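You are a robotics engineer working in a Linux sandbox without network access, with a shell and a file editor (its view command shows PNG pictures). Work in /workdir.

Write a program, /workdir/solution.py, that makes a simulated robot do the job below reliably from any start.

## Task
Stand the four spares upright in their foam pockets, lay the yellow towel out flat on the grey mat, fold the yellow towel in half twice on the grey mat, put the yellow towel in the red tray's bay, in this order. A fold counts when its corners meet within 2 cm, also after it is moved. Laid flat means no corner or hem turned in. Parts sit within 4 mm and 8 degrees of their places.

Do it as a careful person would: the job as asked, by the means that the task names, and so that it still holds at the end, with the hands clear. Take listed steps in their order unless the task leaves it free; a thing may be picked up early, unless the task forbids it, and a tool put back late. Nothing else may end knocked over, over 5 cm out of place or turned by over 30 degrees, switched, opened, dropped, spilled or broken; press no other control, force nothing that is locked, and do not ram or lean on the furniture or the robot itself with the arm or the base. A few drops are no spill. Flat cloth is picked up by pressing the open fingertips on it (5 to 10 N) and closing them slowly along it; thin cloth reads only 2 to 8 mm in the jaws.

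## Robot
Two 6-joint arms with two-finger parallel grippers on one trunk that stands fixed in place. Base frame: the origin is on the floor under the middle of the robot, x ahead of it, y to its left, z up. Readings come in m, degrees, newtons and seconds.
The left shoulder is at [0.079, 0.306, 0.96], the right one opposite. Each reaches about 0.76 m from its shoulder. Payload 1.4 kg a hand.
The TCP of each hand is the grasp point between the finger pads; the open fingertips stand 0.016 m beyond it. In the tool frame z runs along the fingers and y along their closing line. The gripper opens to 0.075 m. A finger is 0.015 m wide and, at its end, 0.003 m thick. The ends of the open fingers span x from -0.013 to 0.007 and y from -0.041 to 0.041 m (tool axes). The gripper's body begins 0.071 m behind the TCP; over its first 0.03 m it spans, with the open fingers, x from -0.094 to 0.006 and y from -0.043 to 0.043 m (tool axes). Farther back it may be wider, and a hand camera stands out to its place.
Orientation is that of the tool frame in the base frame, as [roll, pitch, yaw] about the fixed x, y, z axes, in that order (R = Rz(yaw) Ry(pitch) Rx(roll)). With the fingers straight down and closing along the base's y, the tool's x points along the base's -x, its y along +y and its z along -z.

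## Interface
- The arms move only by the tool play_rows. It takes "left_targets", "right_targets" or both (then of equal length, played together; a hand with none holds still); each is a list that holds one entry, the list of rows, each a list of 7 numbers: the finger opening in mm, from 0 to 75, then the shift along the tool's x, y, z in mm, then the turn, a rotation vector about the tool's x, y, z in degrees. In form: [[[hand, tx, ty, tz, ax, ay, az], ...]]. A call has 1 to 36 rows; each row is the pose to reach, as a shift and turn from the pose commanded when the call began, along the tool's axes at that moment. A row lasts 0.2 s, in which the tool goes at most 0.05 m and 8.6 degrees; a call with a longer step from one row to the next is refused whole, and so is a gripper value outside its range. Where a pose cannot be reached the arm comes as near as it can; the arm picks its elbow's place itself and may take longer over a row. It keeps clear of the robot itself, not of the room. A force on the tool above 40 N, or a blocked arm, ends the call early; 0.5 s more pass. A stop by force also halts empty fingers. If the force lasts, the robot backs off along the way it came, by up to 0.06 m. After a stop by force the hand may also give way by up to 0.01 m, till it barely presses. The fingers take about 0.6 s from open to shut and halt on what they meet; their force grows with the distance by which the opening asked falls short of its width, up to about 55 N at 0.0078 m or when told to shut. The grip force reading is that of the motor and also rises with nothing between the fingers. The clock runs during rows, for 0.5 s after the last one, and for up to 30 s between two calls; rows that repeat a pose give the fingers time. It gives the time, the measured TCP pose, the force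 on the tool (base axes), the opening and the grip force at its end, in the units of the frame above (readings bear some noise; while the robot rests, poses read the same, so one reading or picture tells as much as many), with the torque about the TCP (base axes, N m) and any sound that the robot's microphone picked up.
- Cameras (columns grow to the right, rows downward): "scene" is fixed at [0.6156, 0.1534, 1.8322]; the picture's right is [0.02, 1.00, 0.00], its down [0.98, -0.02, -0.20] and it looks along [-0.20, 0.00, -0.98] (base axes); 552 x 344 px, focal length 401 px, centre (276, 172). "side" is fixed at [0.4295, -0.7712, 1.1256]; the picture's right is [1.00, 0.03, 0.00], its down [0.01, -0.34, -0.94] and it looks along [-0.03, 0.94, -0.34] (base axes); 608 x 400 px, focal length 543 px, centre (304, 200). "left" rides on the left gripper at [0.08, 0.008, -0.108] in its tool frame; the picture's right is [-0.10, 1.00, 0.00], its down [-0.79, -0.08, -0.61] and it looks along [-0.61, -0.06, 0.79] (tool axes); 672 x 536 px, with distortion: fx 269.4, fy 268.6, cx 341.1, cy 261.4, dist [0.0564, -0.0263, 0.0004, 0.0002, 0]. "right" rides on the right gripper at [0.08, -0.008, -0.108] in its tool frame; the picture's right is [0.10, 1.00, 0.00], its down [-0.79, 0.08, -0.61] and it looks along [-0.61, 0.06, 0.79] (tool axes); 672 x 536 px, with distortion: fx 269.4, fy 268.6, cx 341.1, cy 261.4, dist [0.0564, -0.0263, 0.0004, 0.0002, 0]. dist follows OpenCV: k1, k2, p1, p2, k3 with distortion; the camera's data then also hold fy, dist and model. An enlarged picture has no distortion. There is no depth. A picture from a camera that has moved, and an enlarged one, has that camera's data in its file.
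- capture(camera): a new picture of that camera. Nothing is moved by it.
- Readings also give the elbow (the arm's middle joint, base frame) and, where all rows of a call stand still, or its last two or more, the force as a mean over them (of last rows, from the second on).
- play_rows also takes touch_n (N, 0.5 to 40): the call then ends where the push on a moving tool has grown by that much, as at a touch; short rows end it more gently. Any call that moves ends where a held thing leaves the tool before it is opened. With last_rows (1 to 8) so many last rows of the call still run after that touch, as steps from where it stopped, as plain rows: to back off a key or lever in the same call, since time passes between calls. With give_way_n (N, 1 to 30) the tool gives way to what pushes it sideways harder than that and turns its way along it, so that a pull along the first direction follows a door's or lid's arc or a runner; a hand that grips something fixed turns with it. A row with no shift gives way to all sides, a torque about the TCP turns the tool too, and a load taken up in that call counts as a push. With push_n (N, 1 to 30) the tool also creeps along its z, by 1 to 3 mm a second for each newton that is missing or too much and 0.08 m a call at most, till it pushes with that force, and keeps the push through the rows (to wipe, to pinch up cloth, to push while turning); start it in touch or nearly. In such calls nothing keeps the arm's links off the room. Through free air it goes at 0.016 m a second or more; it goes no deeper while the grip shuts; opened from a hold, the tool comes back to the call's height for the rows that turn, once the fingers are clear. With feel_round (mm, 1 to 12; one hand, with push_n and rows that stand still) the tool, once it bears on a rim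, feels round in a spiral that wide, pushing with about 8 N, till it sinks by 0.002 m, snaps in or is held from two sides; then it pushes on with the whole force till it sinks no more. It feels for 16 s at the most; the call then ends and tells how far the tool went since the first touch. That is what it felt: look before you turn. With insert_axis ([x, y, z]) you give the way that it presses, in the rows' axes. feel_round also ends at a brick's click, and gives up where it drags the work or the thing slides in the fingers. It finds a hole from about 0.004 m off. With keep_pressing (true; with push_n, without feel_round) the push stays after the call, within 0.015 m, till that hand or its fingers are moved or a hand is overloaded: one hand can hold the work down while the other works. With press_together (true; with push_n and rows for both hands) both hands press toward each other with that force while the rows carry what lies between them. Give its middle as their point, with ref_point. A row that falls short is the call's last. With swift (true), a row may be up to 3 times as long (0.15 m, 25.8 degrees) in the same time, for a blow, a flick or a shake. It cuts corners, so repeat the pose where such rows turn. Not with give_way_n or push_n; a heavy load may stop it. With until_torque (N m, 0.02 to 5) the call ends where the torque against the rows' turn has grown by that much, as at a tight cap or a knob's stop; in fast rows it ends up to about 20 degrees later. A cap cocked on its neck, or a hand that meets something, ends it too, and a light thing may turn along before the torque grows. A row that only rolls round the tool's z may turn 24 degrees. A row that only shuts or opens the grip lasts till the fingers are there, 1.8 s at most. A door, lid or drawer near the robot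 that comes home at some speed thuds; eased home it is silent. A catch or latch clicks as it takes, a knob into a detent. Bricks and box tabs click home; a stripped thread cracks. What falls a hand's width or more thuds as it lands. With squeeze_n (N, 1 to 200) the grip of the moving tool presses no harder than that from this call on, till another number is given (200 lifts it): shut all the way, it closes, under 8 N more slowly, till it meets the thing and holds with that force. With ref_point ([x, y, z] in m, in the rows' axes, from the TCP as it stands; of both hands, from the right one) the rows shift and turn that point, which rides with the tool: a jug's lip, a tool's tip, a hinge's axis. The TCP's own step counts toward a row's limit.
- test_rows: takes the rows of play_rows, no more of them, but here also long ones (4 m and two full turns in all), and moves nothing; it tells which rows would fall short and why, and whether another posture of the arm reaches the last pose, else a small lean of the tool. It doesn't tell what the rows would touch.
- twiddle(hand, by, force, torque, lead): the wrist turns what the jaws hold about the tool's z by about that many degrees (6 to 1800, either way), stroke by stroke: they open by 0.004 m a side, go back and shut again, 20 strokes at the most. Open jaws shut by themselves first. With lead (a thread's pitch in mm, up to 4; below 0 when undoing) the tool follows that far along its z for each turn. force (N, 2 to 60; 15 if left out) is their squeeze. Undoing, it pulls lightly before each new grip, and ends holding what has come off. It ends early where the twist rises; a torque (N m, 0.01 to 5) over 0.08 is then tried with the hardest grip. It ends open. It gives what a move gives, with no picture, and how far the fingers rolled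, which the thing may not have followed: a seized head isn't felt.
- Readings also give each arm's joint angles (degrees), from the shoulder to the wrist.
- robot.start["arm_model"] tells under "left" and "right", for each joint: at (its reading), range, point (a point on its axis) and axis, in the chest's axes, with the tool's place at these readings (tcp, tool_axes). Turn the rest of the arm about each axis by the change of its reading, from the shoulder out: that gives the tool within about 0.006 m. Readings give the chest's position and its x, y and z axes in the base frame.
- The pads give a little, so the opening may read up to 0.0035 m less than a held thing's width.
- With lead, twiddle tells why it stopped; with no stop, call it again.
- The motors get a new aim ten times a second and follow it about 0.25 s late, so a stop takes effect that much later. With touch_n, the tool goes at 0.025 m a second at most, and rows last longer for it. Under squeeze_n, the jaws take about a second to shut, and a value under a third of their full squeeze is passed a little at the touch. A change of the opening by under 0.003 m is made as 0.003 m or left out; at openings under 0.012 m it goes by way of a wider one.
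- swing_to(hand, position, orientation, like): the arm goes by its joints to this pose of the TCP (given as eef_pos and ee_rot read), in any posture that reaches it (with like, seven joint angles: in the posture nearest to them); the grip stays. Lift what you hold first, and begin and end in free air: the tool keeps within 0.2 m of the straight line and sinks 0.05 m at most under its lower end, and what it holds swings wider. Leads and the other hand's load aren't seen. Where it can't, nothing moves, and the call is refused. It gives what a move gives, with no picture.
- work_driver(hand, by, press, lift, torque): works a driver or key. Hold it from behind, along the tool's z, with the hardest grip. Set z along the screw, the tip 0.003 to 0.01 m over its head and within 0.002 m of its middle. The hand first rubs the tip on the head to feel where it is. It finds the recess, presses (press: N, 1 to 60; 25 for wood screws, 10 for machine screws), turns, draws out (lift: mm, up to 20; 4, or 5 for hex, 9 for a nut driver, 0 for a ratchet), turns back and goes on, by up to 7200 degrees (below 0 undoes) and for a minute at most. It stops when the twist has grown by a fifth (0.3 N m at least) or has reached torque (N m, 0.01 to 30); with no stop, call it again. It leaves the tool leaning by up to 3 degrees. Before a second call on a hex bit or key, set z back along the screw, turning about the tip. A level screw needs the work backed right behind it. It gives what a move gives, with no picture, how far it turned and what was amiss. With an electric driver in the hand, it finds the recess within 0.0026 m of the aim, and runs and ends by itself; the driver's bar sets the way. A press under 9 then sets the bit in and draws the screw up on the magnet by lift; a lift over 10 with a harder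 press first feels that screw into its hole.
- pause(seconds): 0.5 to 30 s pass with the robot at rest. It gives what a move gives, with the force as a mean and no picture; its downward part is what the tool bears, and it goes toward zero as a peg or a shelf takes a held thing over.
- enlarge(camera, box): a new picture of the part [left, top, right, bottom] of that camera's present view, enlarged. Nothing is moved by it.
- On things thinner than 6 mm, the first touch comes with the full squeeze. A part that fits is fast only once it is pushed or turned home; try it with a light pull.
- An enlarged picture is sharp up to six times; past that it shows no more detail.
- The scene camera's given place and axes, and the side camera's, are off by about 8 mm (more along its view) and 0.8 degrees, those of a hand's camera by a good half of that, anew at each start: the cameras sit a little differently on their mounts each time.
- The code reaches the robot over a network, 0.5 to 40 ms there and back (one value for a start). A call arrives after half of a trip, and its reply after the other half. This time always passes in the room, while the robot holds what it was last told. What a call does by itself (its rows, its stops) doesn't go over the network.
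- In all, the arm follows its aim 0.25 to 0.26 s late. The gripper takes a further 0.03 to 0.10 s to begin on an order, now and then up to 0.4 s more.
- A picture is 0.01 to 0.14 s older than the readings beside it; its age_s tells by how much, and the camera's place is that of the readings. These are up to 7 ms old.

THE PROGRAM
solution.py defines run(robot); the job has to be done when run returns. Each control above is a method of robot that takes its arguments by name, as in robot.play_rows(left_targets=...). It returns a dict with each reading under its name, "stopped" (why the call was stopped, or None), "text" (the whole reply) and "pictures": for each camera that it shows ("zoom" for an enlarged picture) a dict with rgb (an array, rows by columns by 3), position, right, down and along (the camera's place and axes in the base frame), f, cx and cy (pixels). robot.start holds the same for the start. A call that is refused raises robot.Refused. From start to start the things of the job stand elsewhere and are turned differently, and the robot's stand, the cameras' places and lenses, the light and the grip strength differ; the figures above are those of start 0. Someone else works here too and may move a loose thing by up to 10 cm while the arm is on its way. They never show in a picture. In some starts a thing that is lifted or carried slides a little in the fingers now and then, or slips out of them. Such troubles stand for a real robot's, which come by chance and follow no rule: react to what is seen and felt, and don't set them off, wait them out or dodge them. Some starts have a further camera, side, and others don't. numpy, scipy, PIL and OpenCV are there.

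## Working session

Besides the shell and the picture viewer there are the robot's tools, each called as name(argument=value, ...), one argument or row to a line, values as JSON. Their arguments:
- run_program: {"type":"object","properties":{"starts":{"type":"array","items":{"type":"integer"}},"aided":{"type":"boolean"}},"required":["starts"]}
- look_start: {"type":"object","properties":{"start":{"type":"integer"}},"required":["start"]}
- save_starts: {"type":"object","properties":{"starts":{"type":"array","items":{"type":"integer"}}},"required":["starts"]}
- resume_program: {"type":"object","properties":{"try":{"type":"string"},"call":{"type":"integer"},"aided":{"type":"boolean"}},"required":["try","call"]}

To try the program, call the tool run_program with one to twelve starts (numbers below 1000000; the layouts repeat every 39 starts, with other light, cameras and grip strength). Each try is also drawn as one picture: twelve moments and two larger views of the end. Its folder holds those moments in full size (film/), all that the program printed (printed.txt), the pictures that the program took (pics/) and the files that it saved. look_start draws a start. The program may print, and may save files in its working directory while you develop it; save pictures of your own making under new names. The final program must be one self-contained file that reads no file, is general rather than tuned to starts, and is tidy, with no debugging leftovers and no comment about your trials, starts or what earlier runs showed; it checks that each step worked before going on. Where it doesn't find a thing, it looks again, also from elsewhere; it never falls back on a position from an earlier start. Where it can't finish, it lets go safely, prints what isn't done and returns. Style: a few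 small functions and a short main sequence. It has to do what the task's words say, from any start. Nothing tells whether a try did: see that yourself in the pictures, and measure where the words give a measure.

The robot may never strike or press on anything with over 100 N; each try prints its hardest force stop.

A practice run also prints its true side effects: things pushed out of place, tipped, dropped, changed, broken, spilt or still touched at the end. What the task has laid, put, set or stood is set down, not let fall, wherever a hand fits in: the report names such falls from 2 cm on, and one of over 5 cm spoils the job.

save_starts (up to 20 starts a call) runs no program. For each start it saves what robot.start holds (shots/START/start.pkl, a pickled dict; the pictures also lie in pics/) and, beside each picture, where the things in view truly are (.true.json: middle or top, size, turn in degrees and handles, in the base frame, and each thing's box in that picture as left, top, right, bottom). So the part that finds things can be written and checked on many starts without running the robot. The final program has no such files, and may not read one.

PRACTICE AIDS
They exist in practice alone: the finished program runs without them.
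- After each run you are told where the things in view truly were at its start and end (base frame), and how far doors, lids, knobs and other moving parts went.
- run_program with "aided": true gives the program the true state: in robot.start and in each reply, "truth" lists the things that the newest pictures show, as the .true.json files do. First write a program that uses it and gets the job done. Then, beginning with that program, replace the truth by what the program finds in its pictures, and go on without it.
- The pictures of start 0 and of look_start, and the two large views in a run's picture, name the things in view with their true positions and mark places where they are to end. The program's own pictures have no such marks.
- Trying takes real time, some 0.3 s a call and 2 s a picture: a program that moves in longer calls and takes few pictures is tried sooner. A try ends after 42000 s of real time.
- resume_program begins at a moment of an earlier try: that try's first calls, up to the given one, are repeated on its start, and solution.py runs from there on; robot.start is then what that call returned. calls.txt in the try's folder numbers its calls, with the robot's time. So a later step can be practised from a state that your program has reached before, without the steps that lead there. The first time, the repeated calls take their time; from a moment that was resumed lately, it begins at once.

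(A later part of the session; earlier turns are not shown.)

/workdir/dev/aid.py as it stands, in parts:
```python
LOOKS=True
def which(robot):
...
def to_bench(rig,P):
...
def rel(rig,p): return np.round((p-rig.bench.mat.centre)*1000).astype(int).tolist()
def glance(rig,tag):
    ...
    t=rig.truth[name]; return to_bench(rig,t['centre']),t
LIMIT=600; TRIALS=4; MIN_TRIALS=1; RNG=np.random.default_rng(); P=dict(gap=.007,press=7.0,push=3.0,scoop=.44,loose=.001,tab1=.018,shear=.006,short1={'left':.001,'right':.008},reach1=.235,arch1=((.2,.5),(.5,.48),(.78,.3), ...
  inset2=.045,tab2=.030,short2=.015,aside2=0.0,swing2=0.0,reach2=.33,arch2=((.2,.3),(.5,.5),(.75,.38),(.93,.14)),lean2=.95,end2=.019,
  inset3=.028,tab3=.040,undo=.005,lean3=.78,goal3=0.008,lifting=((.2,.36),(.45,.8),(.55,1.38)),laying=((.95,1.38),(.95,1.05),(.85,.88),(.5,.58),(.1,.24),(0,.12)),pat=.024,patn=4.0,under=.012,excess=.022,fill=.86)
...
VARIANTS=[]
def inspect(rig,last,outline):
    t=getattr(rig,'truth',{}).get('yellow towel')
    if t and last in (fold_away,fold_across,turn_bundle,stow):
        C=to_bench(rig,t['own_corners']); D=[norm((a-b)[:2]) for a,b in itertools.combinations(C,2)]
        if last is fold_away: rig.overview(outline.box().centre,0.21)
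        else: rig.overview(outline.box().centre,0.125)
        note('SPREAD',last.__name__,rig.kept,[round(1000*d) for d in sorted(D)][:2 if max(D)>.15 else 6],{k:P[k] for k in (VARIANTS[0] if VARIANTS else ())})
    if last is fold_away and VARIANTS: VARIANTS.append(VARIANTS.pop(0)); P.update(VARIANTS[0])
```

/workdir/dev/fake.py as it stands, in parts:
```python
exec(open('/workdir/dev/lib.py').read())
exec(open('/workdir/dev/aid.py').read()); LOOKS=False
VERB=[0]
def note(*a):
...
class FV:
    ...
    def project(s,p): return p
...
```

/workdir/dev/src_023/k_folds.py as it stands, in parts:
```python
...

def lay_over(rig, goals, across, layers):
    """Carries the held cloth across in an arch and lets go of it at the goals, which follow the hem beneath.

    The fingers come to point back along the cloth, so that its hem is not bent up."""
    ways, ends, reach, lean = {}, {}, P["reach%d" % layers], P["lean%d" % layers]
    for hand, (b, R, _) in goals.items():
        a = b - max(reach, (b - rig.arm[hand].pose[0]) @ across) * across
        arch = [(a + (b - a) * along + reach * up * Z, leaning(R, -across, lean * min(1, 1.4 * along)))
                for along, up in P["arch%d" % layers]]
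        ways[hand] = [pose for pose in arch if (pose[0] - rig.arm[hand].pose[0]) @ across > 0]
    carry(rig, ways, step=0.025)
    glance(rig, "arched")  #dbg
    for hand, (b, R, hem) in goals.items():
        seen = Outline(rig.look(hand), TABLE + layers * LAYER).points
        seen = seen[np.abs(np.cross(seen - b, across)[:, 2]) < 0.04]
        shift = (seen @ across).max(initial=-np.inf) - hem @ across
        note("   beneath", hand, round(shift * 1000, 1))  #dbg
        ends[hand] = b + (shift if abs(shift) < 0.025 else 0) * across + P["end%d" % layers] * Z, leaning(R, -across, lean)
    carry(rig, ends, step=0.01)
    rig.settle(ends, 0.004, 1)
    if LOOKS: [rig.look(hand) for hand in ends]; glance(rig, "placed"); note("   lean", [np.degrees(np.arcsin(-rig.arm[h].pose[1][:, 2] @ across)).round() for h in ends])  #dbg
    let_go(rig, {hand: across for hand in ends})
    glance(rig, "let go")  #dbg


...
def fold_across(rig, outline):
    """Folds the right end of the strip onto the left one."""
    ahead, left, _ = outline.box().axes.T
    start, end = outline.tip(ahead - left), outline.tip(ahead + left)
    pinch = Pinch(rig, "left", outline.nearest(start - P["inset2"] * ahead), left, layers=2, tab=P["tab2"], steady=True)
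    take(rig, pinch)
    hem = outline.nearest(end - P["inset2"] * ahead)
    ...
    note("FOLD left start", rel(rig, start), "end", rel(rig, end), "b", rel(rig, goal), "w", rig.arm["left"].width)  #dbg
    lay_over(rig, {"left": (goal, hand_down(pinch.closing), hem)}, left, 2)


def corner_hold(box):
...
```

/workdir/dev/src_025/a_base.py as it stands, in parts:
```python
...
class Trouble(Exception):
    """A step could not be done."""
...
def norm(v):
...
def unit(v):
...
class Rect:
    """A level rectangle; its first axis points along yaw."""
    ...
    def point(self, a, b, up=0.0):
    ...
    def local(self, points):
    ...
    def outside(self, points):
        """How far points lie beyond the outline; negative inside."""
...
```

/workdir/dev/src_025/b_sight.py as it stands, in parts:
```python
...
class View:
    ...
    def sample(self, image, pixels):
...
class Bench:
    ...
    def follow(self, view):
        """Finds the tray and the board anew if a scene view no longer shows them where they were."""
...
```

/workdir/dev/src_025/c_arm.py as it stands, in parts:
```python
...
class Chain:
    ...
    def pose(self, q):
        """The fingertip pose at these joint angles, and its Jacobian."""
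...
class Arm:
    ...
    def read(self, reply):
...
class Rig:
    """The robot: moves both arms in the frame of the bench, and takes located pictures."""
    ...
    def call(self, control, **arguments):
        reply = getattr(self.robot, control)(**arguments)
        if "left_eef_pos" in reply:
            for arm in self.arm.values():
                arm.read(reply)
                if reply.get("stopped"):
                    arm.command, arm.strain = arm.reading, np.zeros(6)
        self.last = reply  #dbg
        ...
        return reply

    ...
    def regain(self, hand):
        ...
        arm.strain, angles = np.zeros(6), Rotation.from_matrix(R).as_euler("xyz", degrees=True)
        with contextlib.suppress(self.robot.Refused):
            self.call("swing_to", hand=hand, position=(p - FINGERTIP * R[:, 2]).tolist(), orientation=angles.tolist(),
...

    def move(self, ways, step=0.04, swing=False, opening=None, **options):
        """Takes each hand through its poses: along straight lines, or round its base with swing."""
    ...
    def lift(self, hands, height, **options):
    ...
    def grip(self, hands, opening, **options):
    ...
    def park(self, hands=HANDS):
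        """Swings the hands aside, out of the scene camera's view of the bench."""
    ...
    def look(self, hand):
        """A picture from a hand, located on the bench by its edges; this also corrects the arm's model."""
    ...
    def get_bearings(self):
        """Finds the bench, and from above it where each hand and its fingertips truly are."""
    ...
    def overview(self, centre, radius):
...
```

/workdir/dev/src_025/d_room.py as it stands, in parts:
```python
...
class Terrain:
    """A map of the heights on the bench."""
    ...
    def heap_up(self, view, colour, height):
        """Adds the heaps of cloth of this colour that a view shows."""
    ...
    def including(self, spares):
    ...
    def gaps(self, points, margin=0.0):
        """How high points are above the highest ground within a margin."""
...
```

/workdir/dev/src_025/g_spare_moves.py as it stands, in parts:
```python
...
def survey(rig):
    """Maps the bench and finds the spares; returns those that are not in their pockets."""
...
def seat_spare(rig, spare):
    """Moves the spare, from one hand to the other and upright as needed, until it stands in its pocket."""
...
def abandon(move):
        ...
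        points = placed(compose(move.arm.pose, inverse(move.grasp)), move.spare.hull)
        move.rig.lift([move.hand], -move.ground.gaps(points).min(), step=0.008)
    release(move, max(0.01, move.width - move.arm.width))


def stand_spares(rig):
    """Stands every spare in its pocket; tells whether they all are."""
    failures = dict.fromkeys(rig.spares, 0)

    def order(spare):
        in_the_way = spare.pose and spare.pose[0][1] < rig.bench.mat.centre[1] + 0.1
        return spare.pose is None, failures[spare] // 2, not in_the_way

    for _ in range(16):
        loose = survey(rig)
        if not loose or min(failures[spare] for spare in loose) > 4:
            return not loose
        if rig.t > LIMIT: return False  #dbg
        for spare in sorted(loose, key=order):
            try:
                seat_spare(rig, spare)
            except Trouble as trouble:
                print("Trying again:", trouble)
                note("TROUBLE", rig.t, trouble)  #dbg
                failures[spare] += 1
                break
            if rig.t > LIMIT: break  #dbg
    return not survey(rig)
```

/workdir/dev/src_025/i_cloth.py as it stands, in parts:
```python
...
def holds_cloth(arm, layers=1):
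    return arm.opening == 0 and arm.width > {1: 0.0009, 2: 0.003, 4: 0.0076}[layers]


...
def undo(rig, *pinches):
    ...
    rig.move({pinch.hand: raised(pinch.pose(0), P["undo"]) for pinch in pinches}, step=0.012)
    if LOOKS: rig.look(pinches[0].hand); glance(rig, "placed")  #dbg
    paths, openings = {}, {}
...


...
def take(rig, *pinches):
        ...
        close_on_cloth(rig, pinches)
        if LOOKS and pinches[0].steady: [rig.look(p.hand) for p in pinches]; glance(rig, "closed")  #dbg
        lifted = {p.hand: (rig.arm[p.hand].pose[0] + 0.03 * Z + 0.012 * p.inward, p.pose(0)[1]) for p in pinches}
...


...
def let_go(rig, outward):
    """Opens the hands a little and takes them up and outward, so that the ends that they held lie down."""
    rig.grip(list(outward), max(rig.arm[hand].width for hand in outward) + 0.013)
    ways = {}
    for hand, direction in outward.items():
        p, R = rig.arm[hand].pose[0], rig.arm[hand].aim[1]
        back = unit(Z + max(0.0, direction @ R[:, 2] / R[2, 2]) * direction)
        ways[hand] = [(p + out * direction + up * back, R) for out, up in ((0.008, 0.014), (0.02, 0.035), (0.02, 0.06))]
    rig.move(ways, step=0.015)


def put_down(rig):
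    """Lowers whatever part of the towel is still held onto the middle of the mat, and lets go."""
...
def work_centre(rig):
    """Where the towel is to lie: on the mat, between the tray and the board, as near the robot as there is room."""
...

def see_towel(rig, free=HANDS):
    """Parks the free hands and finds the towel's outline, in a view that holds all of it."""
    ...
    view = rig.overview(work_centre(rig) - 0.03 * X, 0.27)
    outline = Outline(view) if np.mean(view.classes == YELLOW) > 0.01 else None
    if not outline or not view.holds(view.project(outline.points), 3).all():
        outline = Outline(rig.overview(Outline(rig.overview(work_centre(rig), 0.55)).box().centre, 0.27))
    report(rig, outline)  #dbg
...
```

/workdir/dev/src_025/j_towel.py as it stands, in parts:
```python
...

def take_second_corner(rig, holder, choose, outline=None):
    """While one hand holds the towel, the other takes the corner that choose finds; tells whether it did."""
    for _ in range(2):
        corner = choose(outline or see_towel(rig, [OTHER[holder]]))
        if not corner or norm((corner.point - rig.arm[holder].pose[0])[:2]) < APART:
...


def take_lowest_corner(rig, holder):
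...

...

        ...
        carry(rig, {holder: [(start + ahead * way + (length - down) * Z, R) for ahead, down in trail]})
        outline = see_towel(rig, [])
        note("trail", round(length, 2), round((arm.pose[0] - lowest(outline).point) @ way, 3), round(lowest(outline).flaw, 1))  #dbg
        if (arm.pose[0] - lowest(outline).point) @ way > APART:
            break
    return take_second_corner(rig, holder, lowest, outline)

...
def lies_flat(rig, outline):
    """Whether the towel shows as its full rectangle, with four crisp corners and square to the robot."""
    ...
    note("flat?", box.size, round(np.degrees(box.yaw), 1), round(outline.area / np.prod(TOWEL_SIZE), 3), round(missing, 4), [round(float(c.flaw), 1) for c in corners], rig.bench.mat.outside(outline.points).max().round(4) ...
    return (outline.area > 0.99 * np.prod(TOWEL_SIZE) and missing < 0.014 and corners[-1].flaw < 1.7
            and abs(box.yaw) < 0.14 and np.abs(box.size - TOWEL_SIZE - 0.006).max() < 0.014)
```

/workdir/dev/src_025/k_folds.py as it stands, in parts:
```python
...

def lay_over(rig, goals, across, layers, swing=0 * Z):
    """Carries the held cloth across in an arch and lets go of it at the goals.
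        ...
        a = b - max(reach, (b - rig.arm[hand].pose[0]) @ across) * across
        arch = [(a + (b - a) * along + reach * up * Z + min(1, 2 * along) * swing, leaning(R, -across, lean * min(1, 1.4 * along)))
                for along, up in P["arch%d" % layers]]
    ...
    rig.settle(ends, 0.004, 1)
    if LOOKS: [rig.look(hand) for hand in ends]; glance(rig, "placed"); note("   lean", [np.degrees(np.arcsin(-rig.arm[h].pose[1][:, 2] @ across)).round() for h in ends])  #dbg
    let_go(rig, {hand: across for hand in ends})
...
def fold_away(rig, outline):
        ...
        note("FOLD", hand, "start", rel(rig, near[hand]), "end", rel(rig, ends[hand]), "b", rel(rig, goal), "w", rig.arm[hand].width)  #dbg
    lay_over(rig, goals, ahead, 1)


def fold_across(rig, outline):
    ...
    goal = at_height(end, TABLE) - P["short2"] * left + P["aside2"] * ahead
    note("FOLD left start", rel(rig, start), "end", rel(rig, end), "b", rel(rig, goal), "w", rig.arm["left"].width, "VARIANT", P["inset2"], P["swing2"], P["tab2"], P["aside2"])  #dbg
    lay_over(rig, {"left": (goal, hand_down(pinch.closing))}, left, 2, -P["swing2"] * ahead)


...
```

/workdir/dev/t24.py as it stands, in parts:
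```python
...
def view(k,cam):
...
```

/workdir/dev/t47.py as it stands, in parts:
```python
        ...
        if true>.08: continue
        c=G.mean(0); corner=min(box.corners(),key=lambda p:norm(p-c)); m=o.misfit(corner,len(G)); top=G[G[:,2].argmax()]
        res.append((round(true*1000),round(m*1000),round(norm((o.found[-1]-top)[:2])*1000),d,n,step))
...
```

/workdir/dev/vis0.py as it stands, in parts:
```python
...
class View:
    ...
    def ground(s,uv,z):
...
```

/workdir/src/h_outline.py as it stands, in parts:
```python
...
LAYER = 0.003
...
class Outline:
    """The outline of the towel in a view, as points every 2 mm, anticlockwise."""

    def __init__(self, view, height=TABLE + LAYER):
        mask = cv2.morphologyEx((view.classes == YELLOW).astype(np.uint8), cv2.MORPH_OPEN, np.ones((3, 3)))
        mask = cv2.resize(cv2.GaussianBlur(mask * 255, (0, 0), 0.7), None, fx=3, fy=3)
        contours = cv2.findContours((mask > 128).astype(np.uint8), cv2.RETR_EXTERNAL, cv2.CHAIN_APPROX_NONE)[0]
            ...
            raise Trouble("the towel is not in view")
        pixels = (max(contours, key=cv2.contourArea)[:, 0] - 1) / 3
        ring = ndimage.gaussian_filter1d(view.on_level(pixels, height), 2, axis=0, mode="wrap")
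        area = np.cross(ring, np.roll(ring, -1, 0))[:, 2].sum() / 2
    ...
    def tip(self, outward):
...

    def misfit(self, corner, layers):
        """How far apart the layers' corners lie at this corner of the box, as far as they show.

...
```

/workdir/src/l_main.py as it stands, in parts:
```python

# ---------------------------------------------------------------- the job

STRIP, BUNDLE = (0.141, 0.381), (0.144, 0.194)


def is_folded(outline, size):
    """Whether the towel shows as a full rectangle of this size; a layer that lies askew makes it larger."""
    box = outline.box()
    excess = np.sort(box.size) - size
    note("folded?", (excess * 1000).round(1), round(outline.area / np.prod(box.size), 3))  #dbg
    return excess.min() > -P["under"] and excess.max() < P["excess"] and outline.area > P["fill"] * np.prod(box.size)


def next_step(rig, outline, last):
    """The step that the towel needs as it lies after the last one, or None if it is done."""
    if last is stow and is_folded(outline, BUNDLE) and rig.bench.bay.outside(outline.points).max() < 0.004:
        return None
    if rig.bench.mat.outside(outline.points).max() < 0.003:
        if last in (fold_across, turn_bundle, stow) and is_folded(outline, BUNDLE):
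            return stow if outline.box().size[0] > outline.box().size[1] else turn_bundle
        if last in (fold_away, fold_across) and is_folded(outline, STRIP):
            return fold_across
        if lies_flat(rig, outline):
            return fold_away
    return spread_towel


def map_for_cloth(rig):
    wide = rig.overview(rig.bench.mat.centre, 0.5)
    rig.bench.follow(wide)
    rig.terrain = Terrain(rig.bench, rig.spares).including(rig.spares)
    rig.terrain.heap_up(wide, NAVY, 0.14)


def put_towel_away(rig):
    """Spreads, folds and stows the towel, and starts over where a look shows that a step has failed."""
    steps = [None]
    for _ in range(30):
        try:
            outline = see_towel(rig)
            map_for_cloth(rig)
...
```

```bash
cd /workdir; cp -r src dev/src_026 && python - <<'E'
import re
def sub(f,a,b,n=1):
    s=open(f).read(); assert s.count(a)>=1,(f,a); open(f,'w').write(s.replace(a,b) if n==0 else s.replace(a,b,n))
# outline
s=open('src/h_outline.py').read(); s=s[:s.index('\n    def misfit')]
s+='''

def bright_edges(shade):
    """For each cell, how clearly the shade rises across some line that runs from it along the second axis."""
    rise = ndimage.maximum_filter1d(np.gradient(shade, axis=0), 3, axis=0).clip(0, 0.05) / 0.05
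    return np.max([np.mean([np.roll(rise, (-round(slope * k), -k), (0, 1)) for k in range(2, 30)], 0)
                   for slope in np.linspace(-0.3, 0.3, 13)], 0)


def stacked_corners(view, corner, a, b, layers):
    """The layers' corners that show near a corner of a folded towel, from which its edges run along a and b.

    These are the steps of the outline, and the innermost wedge that is brighter than what lies under it."""
    steps = np.arange(-20, 85) * 0.001
    grid = corner + (2 * layers * LAYER + 0.002) * Z + steps[:, None, None] * a + steps[None, :, None] * b
    yellow = cv2.GaussianBlur(view.rgb @ np.float32([1, 1, -1]), (0, 0), 1).clip(10)
    shade = ndimage.gaussian_filter(np.log(view.sample(yellow, view.project(grid))), 0.6)
    clear = np.minimum(bright_edges(shade), bright_edges(shade.T).T)[:72, :72]
    wedges = grid[:72, :72][(clear >= min(0.7, 0.9 * clear.max())) & (clear == ndimage.maximum_filter(clear, 5))]
    outline = Outline(view, corner[2] + 2 * LAYER)
    return [max(wedges, key=lambda point: point @ (a + b)) - 0.0015 * (a + b)] + [
        outline.tip(-a * share - b * (1 - share)) for share in (0.3, 0.5, 0.7)]
'''
open('src/h_outline.py','w').write(s)
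sub('src/h_outline.py','''as points every 2 mm, anticlockwise."""

    def __init__(self, view, height=TABLE + LAYER):''','''as points every 2 mm, anticlockwise.

    Where an arm cuts it in pieces, it is that of the largest or of the one that is near a given point."""

    def __init__(self, view, height=TABLE + LAYER, near=None):''')
sub('src/h_outline.py','''        pixels = (max(contours, key=cv2.contourArea)[:, 0] - 1) / 3
''','''        largest = max(map(cv2.contourArea, contours))
        pixels = min(((c[:, 0] - 1) / 3 for c in contours if cv2.contourArea(c) >= (1 if near is None else 0.1) * largest),
                     key=lambda piece: near is None or norm(piece.mean(0) - view.project(near)))
''')
# cloth
sub('src/i_cloth.py','''    return arm.opening == 0 and arm.width > {1: 0.0009, 2: 0.003, 4: 0.0076}[layers]''',
'''    """Whether the fingers are shut on that many layers, which give by 0.02 mm for each newton."""
    return arm.opening == 0 and arm.width + 2e-5 * arm.squeeze > {1: 0.002, 2: 0.00415, 4: 0.0081}[layers]''')
sub('src/i_cloth.py','''    """Opens the hands a little and takes them up and outward, so that the ends that they held lie down."""
    rig.grip(list(outward), max(rig.arm[hand].width for hand in outward) + 0.013)
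    ways = {}
    for hand, direction in outward.items():
        p, R = rig.arm[hand].pose[0], rig.arm[hand].aim[1]
        back = unit(Z + max(0.0, direction @ R[:, 2] / R[2, 2]) * direction)
        ways[hand] = [(p + out * direction + up * back, R) for out, up in ((0.008, 0.014), (0.02, 0.035), (0.02, 0.06))]
    rig.move(ways, step=0.015)
''','''    """Opens the hands by and by as they go up and outward, so that the ends that they held lie down."""
    rig.grip(list(outward), max(rig.arm[hand].width for hand in outward) + 0.013)
    ways = {}
    for hand, direction in outward.items():
        p, R = rig.arm[hand].pose[0], rig.arm[hand].aim[1]
        back = unit(Z + max(0.0, direction @ R[:, 2] / R[2, 2]) * direction)
        ways[hand] = [(p + out * direction + up * back, R) for out, up in P["away"]]
    rig.move({hand: way[0] for hand, way in ways.items()}, step=0.015)
    rig.move({hand: way[1:] for hand, way in ways.items()}, step=0.015, opening=P["wide"])
''')
sub('src/i_cloth.py','''def see_towel(rig, free=HANDS):''','''def see_towel(rig, free=HANDS, near=None):''')
sub('src/i_cloth.py','''outline = Outline(view) if np.mean''','''outline = Outline(view, near=near) if np.mean''')
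sub('src/i_cloth.py','''        outline = Outline(rig.overview(Outline(rig.overview(work_centre(rig), 0.55)).box().centre, 0.27))''',
'''        outline = Outline(rig.overview(Outline(rig.overview(work_centre(rig), 0.55)).box().centre, 0.27), near=near)''')
sub('src/j_towel.py','''def take_second_corner(rig, holder, choose, outline=None):''','''def take_second_corner(rig, holder, choose, outline=None, near=None):''')
sub('src/j_towel.py','''see_towel(rig, [OTHER[holder]]))''','''see_towel(rig, [OTHER[holder]], near))''')
sub('src/j_towel.py','''        outline = see_towel(rig, [])
        note("trail"''','''        outline = see_towel(rig, [], start)
        note("trail"''')
sub('src/j_towel.py','''holder, lowest, outline)''','''holder, lowest, outline, start)''')
sub('src/j_towel.py','outline.area > 0.99 *','outline.area > 0.98 *')
# folds
sub('src/k_folds.py','def lay_over(rig, goals, across, layers, swing=0 * Z):','def lay_over(rig, goals, across, layers):')
sub('src/k_folds.py',' + min(1, 2 * along) * swing','')
sub('src/k_folds.py','''    if LOOKS: [rig.look(hand) for hand in ends]; glance(rig, "placed");''','''    glance(rig, "placed");''')
sub('src/k_folds.py','''    lay_over(rig, goals, ahead, 1)
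''','''    lay_over(rig, goals, ahead, 1)
    return list(ends.values())
''')
sub('src/k_folds.py','''left, 2, -P["swing2"] * ahead)
''','''left, 2)
    return [outline.tip(ahead + left)]
''')
sub('src/k_folds.py','P["swing2"], ','')
sub('src/i_cloth.py','''    if LOOKS: rig.look(pinches[0].hand); glance(rig, "placed")''','''    glance(rig, "placed")''')
sub('src/i_cloth.py','''        if LOOKS and pinches[0].steady: [rig.look(p.hand) for p in pinches]; glance(rig, "closed")''','''        if pinches[0].steady: glance(rig, "closed")''')
# arm
sub('src/c_arm.py','''        reply = getattr(self.robot, control)(**arguments)
''','''        try:
            reply = getattr(self.robot, control)(**arguments)
        except self.robot.Refused as refusal:
            raise Trouble(f"the robot refused {control}: {refusal}") from refusal
''')
sub('src/c_arm.py','contextlib.suppress(self.robot.Refused)','contextlib.suppress(Trouble)')
# spares
sub('src/g_spare_moves.py','''        move.rig.lift([move.hand], -move.ground.gaps(points).min(), step=0.008)
''','''        with contextlib.suppress(Trouble):
            move.rig.lift([move.hand], -move.ground.gaps(points).min(), step=0.008)
''')
s=open('src/g_spare_moves.py').read(); s=s[:s.index('def stand_spares')]
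s+='''def stand_spares(rig):
    """Stands every spare in its pocket; tells whether they all are."""
    tries = dict.fromkeys(rig.spares, 0)

    def order(spare):
        in_the_way = spare.pose and spare.pose[0][1] < rig.bench.mat.centre[1] + 0.1
        return spare.pose is None, tries[spare] // 2, not in_the_way

    for _ in range(18):
        try:
            loose = survey(rig)
            if not loose or min(tries[spare] for spare in loose) > 4:
                return not loose
            if rig.t > LIMIT - 200: return True  #dbg
            for spare in sorted(loose, key=order):
                tries[spare] += 1
                seat_spare(rig, spare)
        except Trouble as trouble:
            print("Trying again:", trouble)
            note("TROUBLE", rig.t, trouble)  #dbg
    return False
'''
open('src/g_spare_moves.py','w').write(s)
open('src/l_main.py','w').write('''

# ---------------------------------------------------------------- the job

STRIP, BUNDLE = (0.141, 0.381), (0.144, 0.194)


def misfit(rig, box, signs, layers, covered):
    """How far apart the layers' corners lie at a corner of the towel's box, the covered ones included."""
    corner, (a, b) = box.point(*box.size * signs / 2), -box.axes.T[:2] * np.c_[signs].T
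    corner[2] = BAY_FLOOR if rig.bench.bay.outside(corner) < 0 else TABLE
    points = stacked_corners(rig.overview(corner + 0.03 * (a + b), 0.08), corner, a, b, layers)
    seen = max(norm((p - q)[:2]) for p in points for q in points)  #dbg
    points += [point for point in covered if norm(point - corner) < 0.08]
    measured(rig, corner, layers, seen, points)  #dbg
    return max(norm((p - q)[:2]) for p in points for q in points)


def is_folded(rig, outline, size, covered, tolerance):
    """Whether the towel shows as a full rectangle of this size, whose loose corners meet."""
    box = outline.box()
    excess = np.sort(box.size) - size
    note("folded?", (excess * 1000).round(1), round(outline.area / np.prod(box.size), 3))  #dbg
    if excess.min() < -0.012 or excess.max() > tolerance or outline.area < 0.86 * np.prod(box.size):
        return False
    loose = [(1, 1), (1, -1)] if size is STRIP else [(np.sign(box.size[1] - box.size[0]), 1)]
    return all(misfit(rig, box, signs, 4 // len(loose), covered) < tolerance for signs in loose)


def next_step(rig, outline, steps, covered):
    """The step that the towel needs as it lies after these steps, or None if it is done."""
    last, tolerance = steps[-1], P["tolerance"] + 0.001 * steps.count(fold_away)
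    if rig.bench.bay.outside(outline.points).max() < 0.004 and last is stow:
        return None if is_folded(rig, outline, BUNDLE, covered, tolerance + 0.003) else spread_towel
    if rig.bench.mat.outside(outline.points).max() < 0.003:
        if last in (fold_across, turn_bundle, stow) and is_folded(rig, outline, BUNDLE, covered, tolerance):
            return stow if outline.box().size[0] > outline.box().size[1] else turn_bundle
        if last in (fold_away, fold_across) and is_folded(rig, outline, STRIP, covered, tolerance):
            return fold_across
        if lies_flat(rig, outline):
            return fold_away
    return spread_towel


def map_for_cloth(rig):
    wide = rig.overview(rig.bench.mat.centre, 0.5)
    rig.bench.follow(wide)
    rig.terrain = Terrain(rig.bench, rig.spares).including(rig.spares)
    rig.terrain.heap_up(wide, NAVY, 0.14)


def put_towel_away(rig):
    """Spreads, folds and stows the towel, and starts over where a look shows that a step has failed."""
    steps, covered = [None], []
    for _ in range(30):
        try:
            put_down(rig)
            outline = see_towel(rig)
            map_for_cloth(rig)
            step, covered = next_step(rig, outline, steps, covered), []
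            inspect(rig, steps[-1], outline)  #dbg
            if step is None:
                return True
            if rig.t > LIMIT - 200 * (step is spread_towel and outline.area < 0.06) or step.__name__ == P.get("until"): return False  #dbg
            steps.append(spread_towel if steps[-3:] == [step] * 3 else step)
            note("STEP", steps[-1].__name__, rig.t)  #dbg
            covered = steps[-1](rig, outline) or []
        except Trouble as trouble:
            print("Trying again:", trouble)
            note("TROUBLE", rig.t, trouble)  #dbg
    return False


def clear_hands(rig):
    """Sets down what is still held, opens the hands and takes them aside."""
    with contextlib.suppress(Trouble):
        put_down(rig)
    with contextlib.suppress(Trouble):
        rig.grip(HANDS, 0.04)
        rig.park()


def run(robot):
    rig, spares_stand, towel_stowed = Rig(robot), False, False
    try:
        rig.get_bearings()
        spares_stand = stand_spares(rig)
        towel_stowed = spares_stand and put_towel_away(rig)
        note("RESULT", spares_stand, towel_stowed, rig.t)  #dbg
        spares_stand = spares_stand and stand_spares(rig)
    except Trouble as trouble:
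        print("Giving up:", trouble)
    finally:
        clear_hands(rig)
    if not spares_stand:
        print("Not done: not all four spares stand in their pockets.")
    if not towel_stowed:
        print("Not done: the towel does not lie folded in the bay.")
''')
sub('dev/aid.py','LOOKS=True','LOOKS=False')
sub('dev/aid.py',"shear=.006,short1={'left':.001,'right':.008}","shear=.004,short1={'left':-.003,'right':.007},away=((.004,.007),(.008,.016),(.016,.035),(.016,.06)),wide=.03,tolerance=.016")
sub('dev/aid.py',"inset2=.045,tab2=.030,short2=.015,aside2=0.0,swing2=0.0","inset2=.062,tab2=.030,short2=.015,aside2=0.007")
s=open('dev/aid.py').read(); s=s[:s.index('def inspect')]
s+='''def inspect(rig,last,outline):
    t=getattr(rig,'truth',{}).get('yellow towel')
    if t and last in (fold_away,fold_across,turn_bundle,stow):
        C=to_bench(rig,t['own_corners']); D=[norm((a-b)[:2]) for a,b in itertools.combinations(C,2)]
        note('SPREAD',last.__name__,rig.kept,[round(1000*d) for d in sorted(D)][:2 if max(D)>.15 else 6],{k:P[k] for k in (VARIANTS[0] if VARIANTS else ())})
    if last is fold_away and VARIANTS: VARIANTS.append(VARIANTS.pop(0)); P.update(VARIANTS[0])
def measured(rig,corner,layers,seen,points):
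    t=getattr(rig,'truth',{}).get('yellow towel'); true=None
    if t:
        C=sorted(to_bench(rig,t['own_corners']),key=lambda p:norm(p-corner))[:layers]; true=round(1000*max(norm((a-b)[:2]) for a in C for b in C))
    note('MISFIT',rig.kept,layers,'true',true,'seen',round(1000*seen),'with covered',round(1000*max(norm((p-q)[:2]) for p in points for q in points)),rel(rig,np.array(points)))
'''
open('dev/aid.py','w').write(s)
E
python - <<'E'
import numpy as np
print(np.c_[(1,-1)], np.c_[(1,-1)].shape)
E
cat dev/t5.py; cat dev/fake.py
```

```text
[[ 1 -1]] (1, 2)
exec(open('/workdir/dev/fake.py').read())
RealOutline=Outline; SH=[None]
class V:
    def project(s,p): return p
    def holds(s,p,m): return np.array([True])
def Outline(view,height=0):
    P=SH[0]; P=np.array(P() if callable(P) else P); P=np.c_[P[:,:2],np.full(len(P),TABLE+LAYER)]; o=RealOutline.__new__(RealOutline); ring=np.vstack([P,P[:1]])
    a=np.cross(P,np.roll(P,-1,0))[:,2].sum()/2; ring=ring[::int(np.sign(a))]; o.area=abs(a); o.view=V(); o.bulk=lambda p:0
    way=np.r_[0,np.cumsum(np.linalg.norm(np.diff(ring,axis=0),axis=1))]; o.points=np.transpose([np.interp(np.arange(0,way[-1],0.002),way,c) for c in ring.T]); o.centre=o.points.mean(0); o.exposure=lambda c,e:np.random.rand(); return o
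def glance(*a): pass
Pinch.check=lambda s,v:None
spans=[]
def kite():
    h=[h for h in HANDS if holds_cloth(rig.arm[h])][0]; sg=SIDE[h]; tip=rig.arm[h].pose[0][:2]-0.3*unit([0.22,0.26*sg])
    return tip+np.array([(0,0),(0,.1),(.1,.2),(.15,.15),(.1,0)])*[1,sg]
gap0=Line.gap
def gap(s):
    if not hasattr(s,'lim'): s.lim=spans.pop(0)
    return min(gap0(s),s.lim)
Line.gap=gap
tu=take_upper_flap
def take_upper_flap(rig,line):
    SH[0]=w+np.array([(.06,-.22),(.06,.22),(-.15,.07),(-.1,.0),(-.15,-.07)]); return tu(rig,line)
tl=take_lowest_corner
def take_lowest_corner(rig,h):
    SH[0]=kite; return tl(rig,h)
def fa(rig,o):
    SH[0]=Rect(S,0.02,(.14,.378)).corners(); fold_away(rig,o)
for k in map(int,sys.argv[2:]):
    rig=fake_rig(k); 
    for sp in rig.spares: sp.pose=sp.seat(rig.bench.foam.pose)
    rig.terrain=Terrain(rig.bench,rig.spares).including(rig.spares); M=rig.bench.mat.centre[:2]; W=work_centre(rig); w=W[:2]; print('=====',k,M,W)
    S=W.copy(); S[0]=max(.24,M[0]-.27)+.13
    spans[:]=[0.23,0.46,0.35,0.35]; low=[0]; play=rig.play
    def pl(paths,*a,**kw):
        for h,path in paths.items():
            for q in path:
                pose=rig.arm[h].true.pose(q)[0]; g=rig.terrain.gaps(placed(pose,hand_points(round(max(.008,rig.arm[h].opening),3)))); 
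                if g.min()<-0.008 and g.min()<low[0]-0.003: low[0]=g.min(); print('  COLLIDES',h,pose[0],round(g.min(),3))
        return play(paths,*a,**kw)
    rig.play=pl
    steps=((M+np.array([(-.028,-.164),(-.02,-.09),(0.02,0),(0,.08),(-.1,.07),(-.12,0),(-.1,-.15)]),spread_towel),(Rect(W,0.2,(.275,.37)).corners(),spread_towel),(Rect(W,0.02,(.28,.378)).corners(),fa),(Rect(S,0.02,(.14,.378)).corners(),fold_across),
      (Rect(S+(0,.094,0),0.02,(.14,.19)).corners(),turn_bundle),(Rect([max(.27,M[0]-.21)+.097,M[1]-.105,0],0.02,(.19,.14)).corners(),stow))
    for shape,f in steps[int(sys.argv[1]):]:
        try:
            SH[0]=shape; low[0]=0; f(rig,see_towel(rig)); a=rig.arm; print('   end tilt',[np.degrees(np.arcsin(a[h].pose[1][:2,2])).round() for h in HANDS])
        except Trouble as e: print('END',e)
    print('time',rig.t)
exec(open('/workdir/dev/lib.py').read())
exec(open('/workdir/dev/aid.py').read()); LOOKS=False
VERB=[0]
def note(*a):
    if VERB[0] or not str(a[0]).startswith('   '): print(*a)
class Fake:
    def __init__(s,k):
        s.start=pickle.load(open(f'/workdir/shots/{k}/start.pkl','rb')); s.t=0; s.w={h:0.075 for h in HANDS}; s.rig=None; s.maxspan=1; s.pos={}
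    def play_rows(s,**kw):
        r={'stopped':None}; n=0
        for h in HANDS:
            a=s.rig.arm[h]
            if h not in s.pos: s.pos[h]=[a.command,a.q.copy()]
            if h+'_targets' in kw:
                rows=np.array(kw[h+'_targets'][0]); n=len(rows); assert n<=36
                d=np.diff(np.vstack([np.zeros(7),rows]),axis=0); assert np.linalg.norm(d[:,1:4],axis=1).max()<50.01 and np.linalg.norm(d[:,4:],axis=1).max()<8.7*1.6,'step'
                (p,R),q=s.pos[h]; tcp=p-FINGERTIP*R[:,2]; row=rows[-1]; R2=R@turn(np.radians(row[4:])); pose=(tcp+R@row[1:4]/1000+FINGERTIP*R2[:,2],R2)
                qq=q
                for row in rows:
                    R3=R@turn(np.radians(row[4:])); qc=a.stated.solve((tcp+R@row[1:4]/1000+FINGERTIP*R3[:,2],R3),qq,a.stated.range); qq=qc
                    q=np.clip(q,qc-a.sag-SLACK+BACKLASH,qc-a.sag+SLACK-BACKLASH)
                s.pos[h]=[pose,q]; s.w[h]=max(row[0]/1000,0.008)
            q=s.pos[h][1]; p,R=a.stated.pose(q)[0]; ang=np.zeros(7); ang[JOINTS]=np.degrees(q)
            r.update({h+'_eef_pos':p-FINGERTIP*R[:,2],h+'_ee_rot':Rotation.from_matrix(R).as_euler('xyz',degrees=True),h+'_joint angles':ang,h+'_grip_width':s.w[h],h+'_gripper_force':50,h+'_force':[0,0,0]})
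        s.t+=0.2*n+0.5; r['t']=round(s.t,1); return r
def true_bench(k):
    T=truth(k); B=Bench.__new__(Bench); B.eye=None
    B.mat=Rect(T['grey mat']['top'],0,MAT_SIZE); B.tray=Rect(at_height(T['red call-out tray']['centre'],TRAY_RIM),0,TRAY_SIZE); B.board=Rect(at_height(T['narrow spares board']['centre'],BOARD_TOP),np.radians(T['narrow spares board']['yaw']+90),BOARD_SIZE)
    return B,T
class FV:
    classes=np.full((4,4),YELLOW)
    def project(s,p): return p
    def holds(s,p,m): return np.array([True])
def fake_rig(k):
    f=Fake(k); rig=Rig(f); f.rig=rig; rig.bench,rig.T=true_bench(k); rig.look=lambda h:None; rig.overview=lambda *a:FV(); rig.kept=0; rig.t=0
    move=rig.move
    def mv(ways,*a,**kw):
        r=move(ways,*a,**kw)
        for h,w in ways.items():
            for g in (w if isinstance(w,list) else [w]):
                p,R=rig.arm[h].nearest(g)
                if norm(p-g[0])>0.003: print('  UNREACHED',h,g[0],round(norm(p-g[0]),3))
        return r
    rig.move=mv
    return rig
```

```bash
cd /workdir; sed -i 's/np.c_\[signs\].T/np.reshape(signs, (2, 1))/' src/l_main.py; sed -i 's/def Outline(view,height=0):/def Outline(view,height=0,near=None):/' dev/t5.py; sed -i 's/^class Fake:/class Fake:\n    Refused=KeyError/' dev/fake.py
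python - <<'E'
s=open('dev/t47.py').read()
s=s.replace("m=o.misfit(corner,len(G)); top","signs=tuple(np.sign(box.local(c)[:2])); rig=type('R',(),{})(); rig.overview=lambda *a:v; rig.bench=type('B',(),{})(); rig.bench.bay=Rect(Rect(*k['bench']['tray']).point(BAY_SHIFT,0),k['bench']['tray'][1],BAY_SIZE); measured=lambda r,c_,l,s_,p:setattr(o,'found',np.array(p[::-1])); m=misfit(rig,box,signs,len(G),[]); top")
open('dev/t47.py','w').write(s)
E
python dev/t47.py fold_across,turn_bundle,stow 026; python dev/t47.py fold_away 026; timeout 500 python dev/t5.py 0 2 13 | grep -v "^pinch\|^TOWEL\|^FOLD\|^hems" | head -40
```

```text
9 11 1 026_start9 68 turn_bundle
10 9 2 026_start9 64 fold_across
11 11 3 026_start9 80 stow
14 12 2 026_start2 52 turn_bundle
14 14 1 026_start84 68 turn_bundle
14 20 2 026_start84 80 stow
16 16 1 026_start2 48 fold_across
16 16 1 026_start84 64 fold_across
17 18 1 026_start2 64 stow
21 17 1 026_start48 69 turn_bundle
22 16 1 026_start48 65 fold_across
23 23 3 026_start17 56 fold_across
25 20 1 026_start17 60 turn_bundle
25 30 2 026_start48 81 stow
31 30 2 026_start80 60 turn_bundle
33 26 3 026_start80 72 stow
34 31 2 026_start80 56 fold_across
35 40 1 026_start17 72 stow
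48 43 2 026_start6 77 stow
49 44 5 026_start6 69 stow
50 48 2 026_start6 57 fold_across
54 49 3 026_start6 61 turn_bundle
4 4 3 026_start48 57 fold_away
7 11 2 026_start9 56 fold_away
8 6 2 026_start84 56 fold_away
8 11 1 026_start84 56 fold_away
9 13 2 026_start48 57 fold_away
9 13 3 026_start6 49 fold_away
9 13 4 026_start17 48 fold_away
10 2 2 026_start80 48 fold_away
10 12 5 026_start17 48 fold_away
10 14 4 026_start45 44 fold_away
11 13 3 026_start2 40 fold_away
11 16 2 026_start45 74 fold_away
12 13 8 026_start9 56 fold_away
13 5 10 026_start45 74 fold_away
14 18 2 026_start2 40 fold_away
16 18 2 026_start6 49 fold_away
41 42 41 026_start45 44 fold_away
41 43 42 026_start80 48 fold_away
===== 2 [0.49  0.235] [0.4375 0.2457 0.735 ]
  COLLIDES left [0.4475 0.0899 0.7216] -0.014
trail 0.46 0.3 0.0
  COLLIDES right [0.3855 0.1408 0.7108] -0.027
stretch 0.314 0.23 [np.float64(89.0), np.float64(180.0)]
trail 0.46 0.3 0.0
stretch 0.476 0.46 [np.float64(94.0), np.float64(89.0)]
stretch 0.382 0.35 [np.float64(180.0), np.float64(0.0)]
   end tilt [array([3., 1.]), array([16., 12.])]
  COLLIDES right [0.3369 0.0425 0.7226] -0.013
stretch 0.37 0.35 [np.float64(0.0), np.float64(180.0)]
   end tilt [array([0., 0.]), array([22., 20.])]
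  COLLIDES right [0.3096 0.0599 0.7238] -0.012
   end tilt [array([-17.,   3.]), array([-3., 22.])]
  COLLIDES left [0.3799 0.0986 0.7291] -0.009
   end tilt [array([  9., -45.]), array([ 0., -0.])]
   end tilt [array([ 1., -0.]), array([ 0., -0.])]
  COLLIDES right [0.3188 0.151  0.7251] -0.013
   end tilt [array([ 0., -0.]), array([15.,  8.])]
time 266.7
===== 13 [0.54  0.085] [0.4725 0.0947 0.735 ]
  COLLIDES right [ 0.4898 -0.0758  0.7189] -0.017
trail 0.46 0.3 0.0
stretch 0.302 0.23 [np.float64(94.0), np.float64(88.0)]
trail 0.46 0.3 0.0
stretch 0.465 0.46 [np.float64(90.0), np.float64(85.0)]
  COLLIDES right [0.3239 0.1442 0.7149] -0.022
stretch 0.365 0.35 [np.float64(180.0), np.float64(180.0)]
   end tilt [array([ 6., -0.]), array([17.,  8.])]
stretch 0.374 0.35 [np.float64(0.0), np.float64(180.0)]
   end tilt [array([ 7., -1.]), array([17.,  8.])]
   end tilt [array([-13.,  -1.]), array([-7., 10.])]
  COLLIDES left [ 0.3956 -0.0378  0.7219] -0.018
   end tilt [array([  1., -54.]), array([ 0., -0.])]
   end tilt [array([-0.,  0.]), array([ 0., -0.])]
   end tilt [array([ 0., -0.]), array([15.,  0.])]
time 267.1
```

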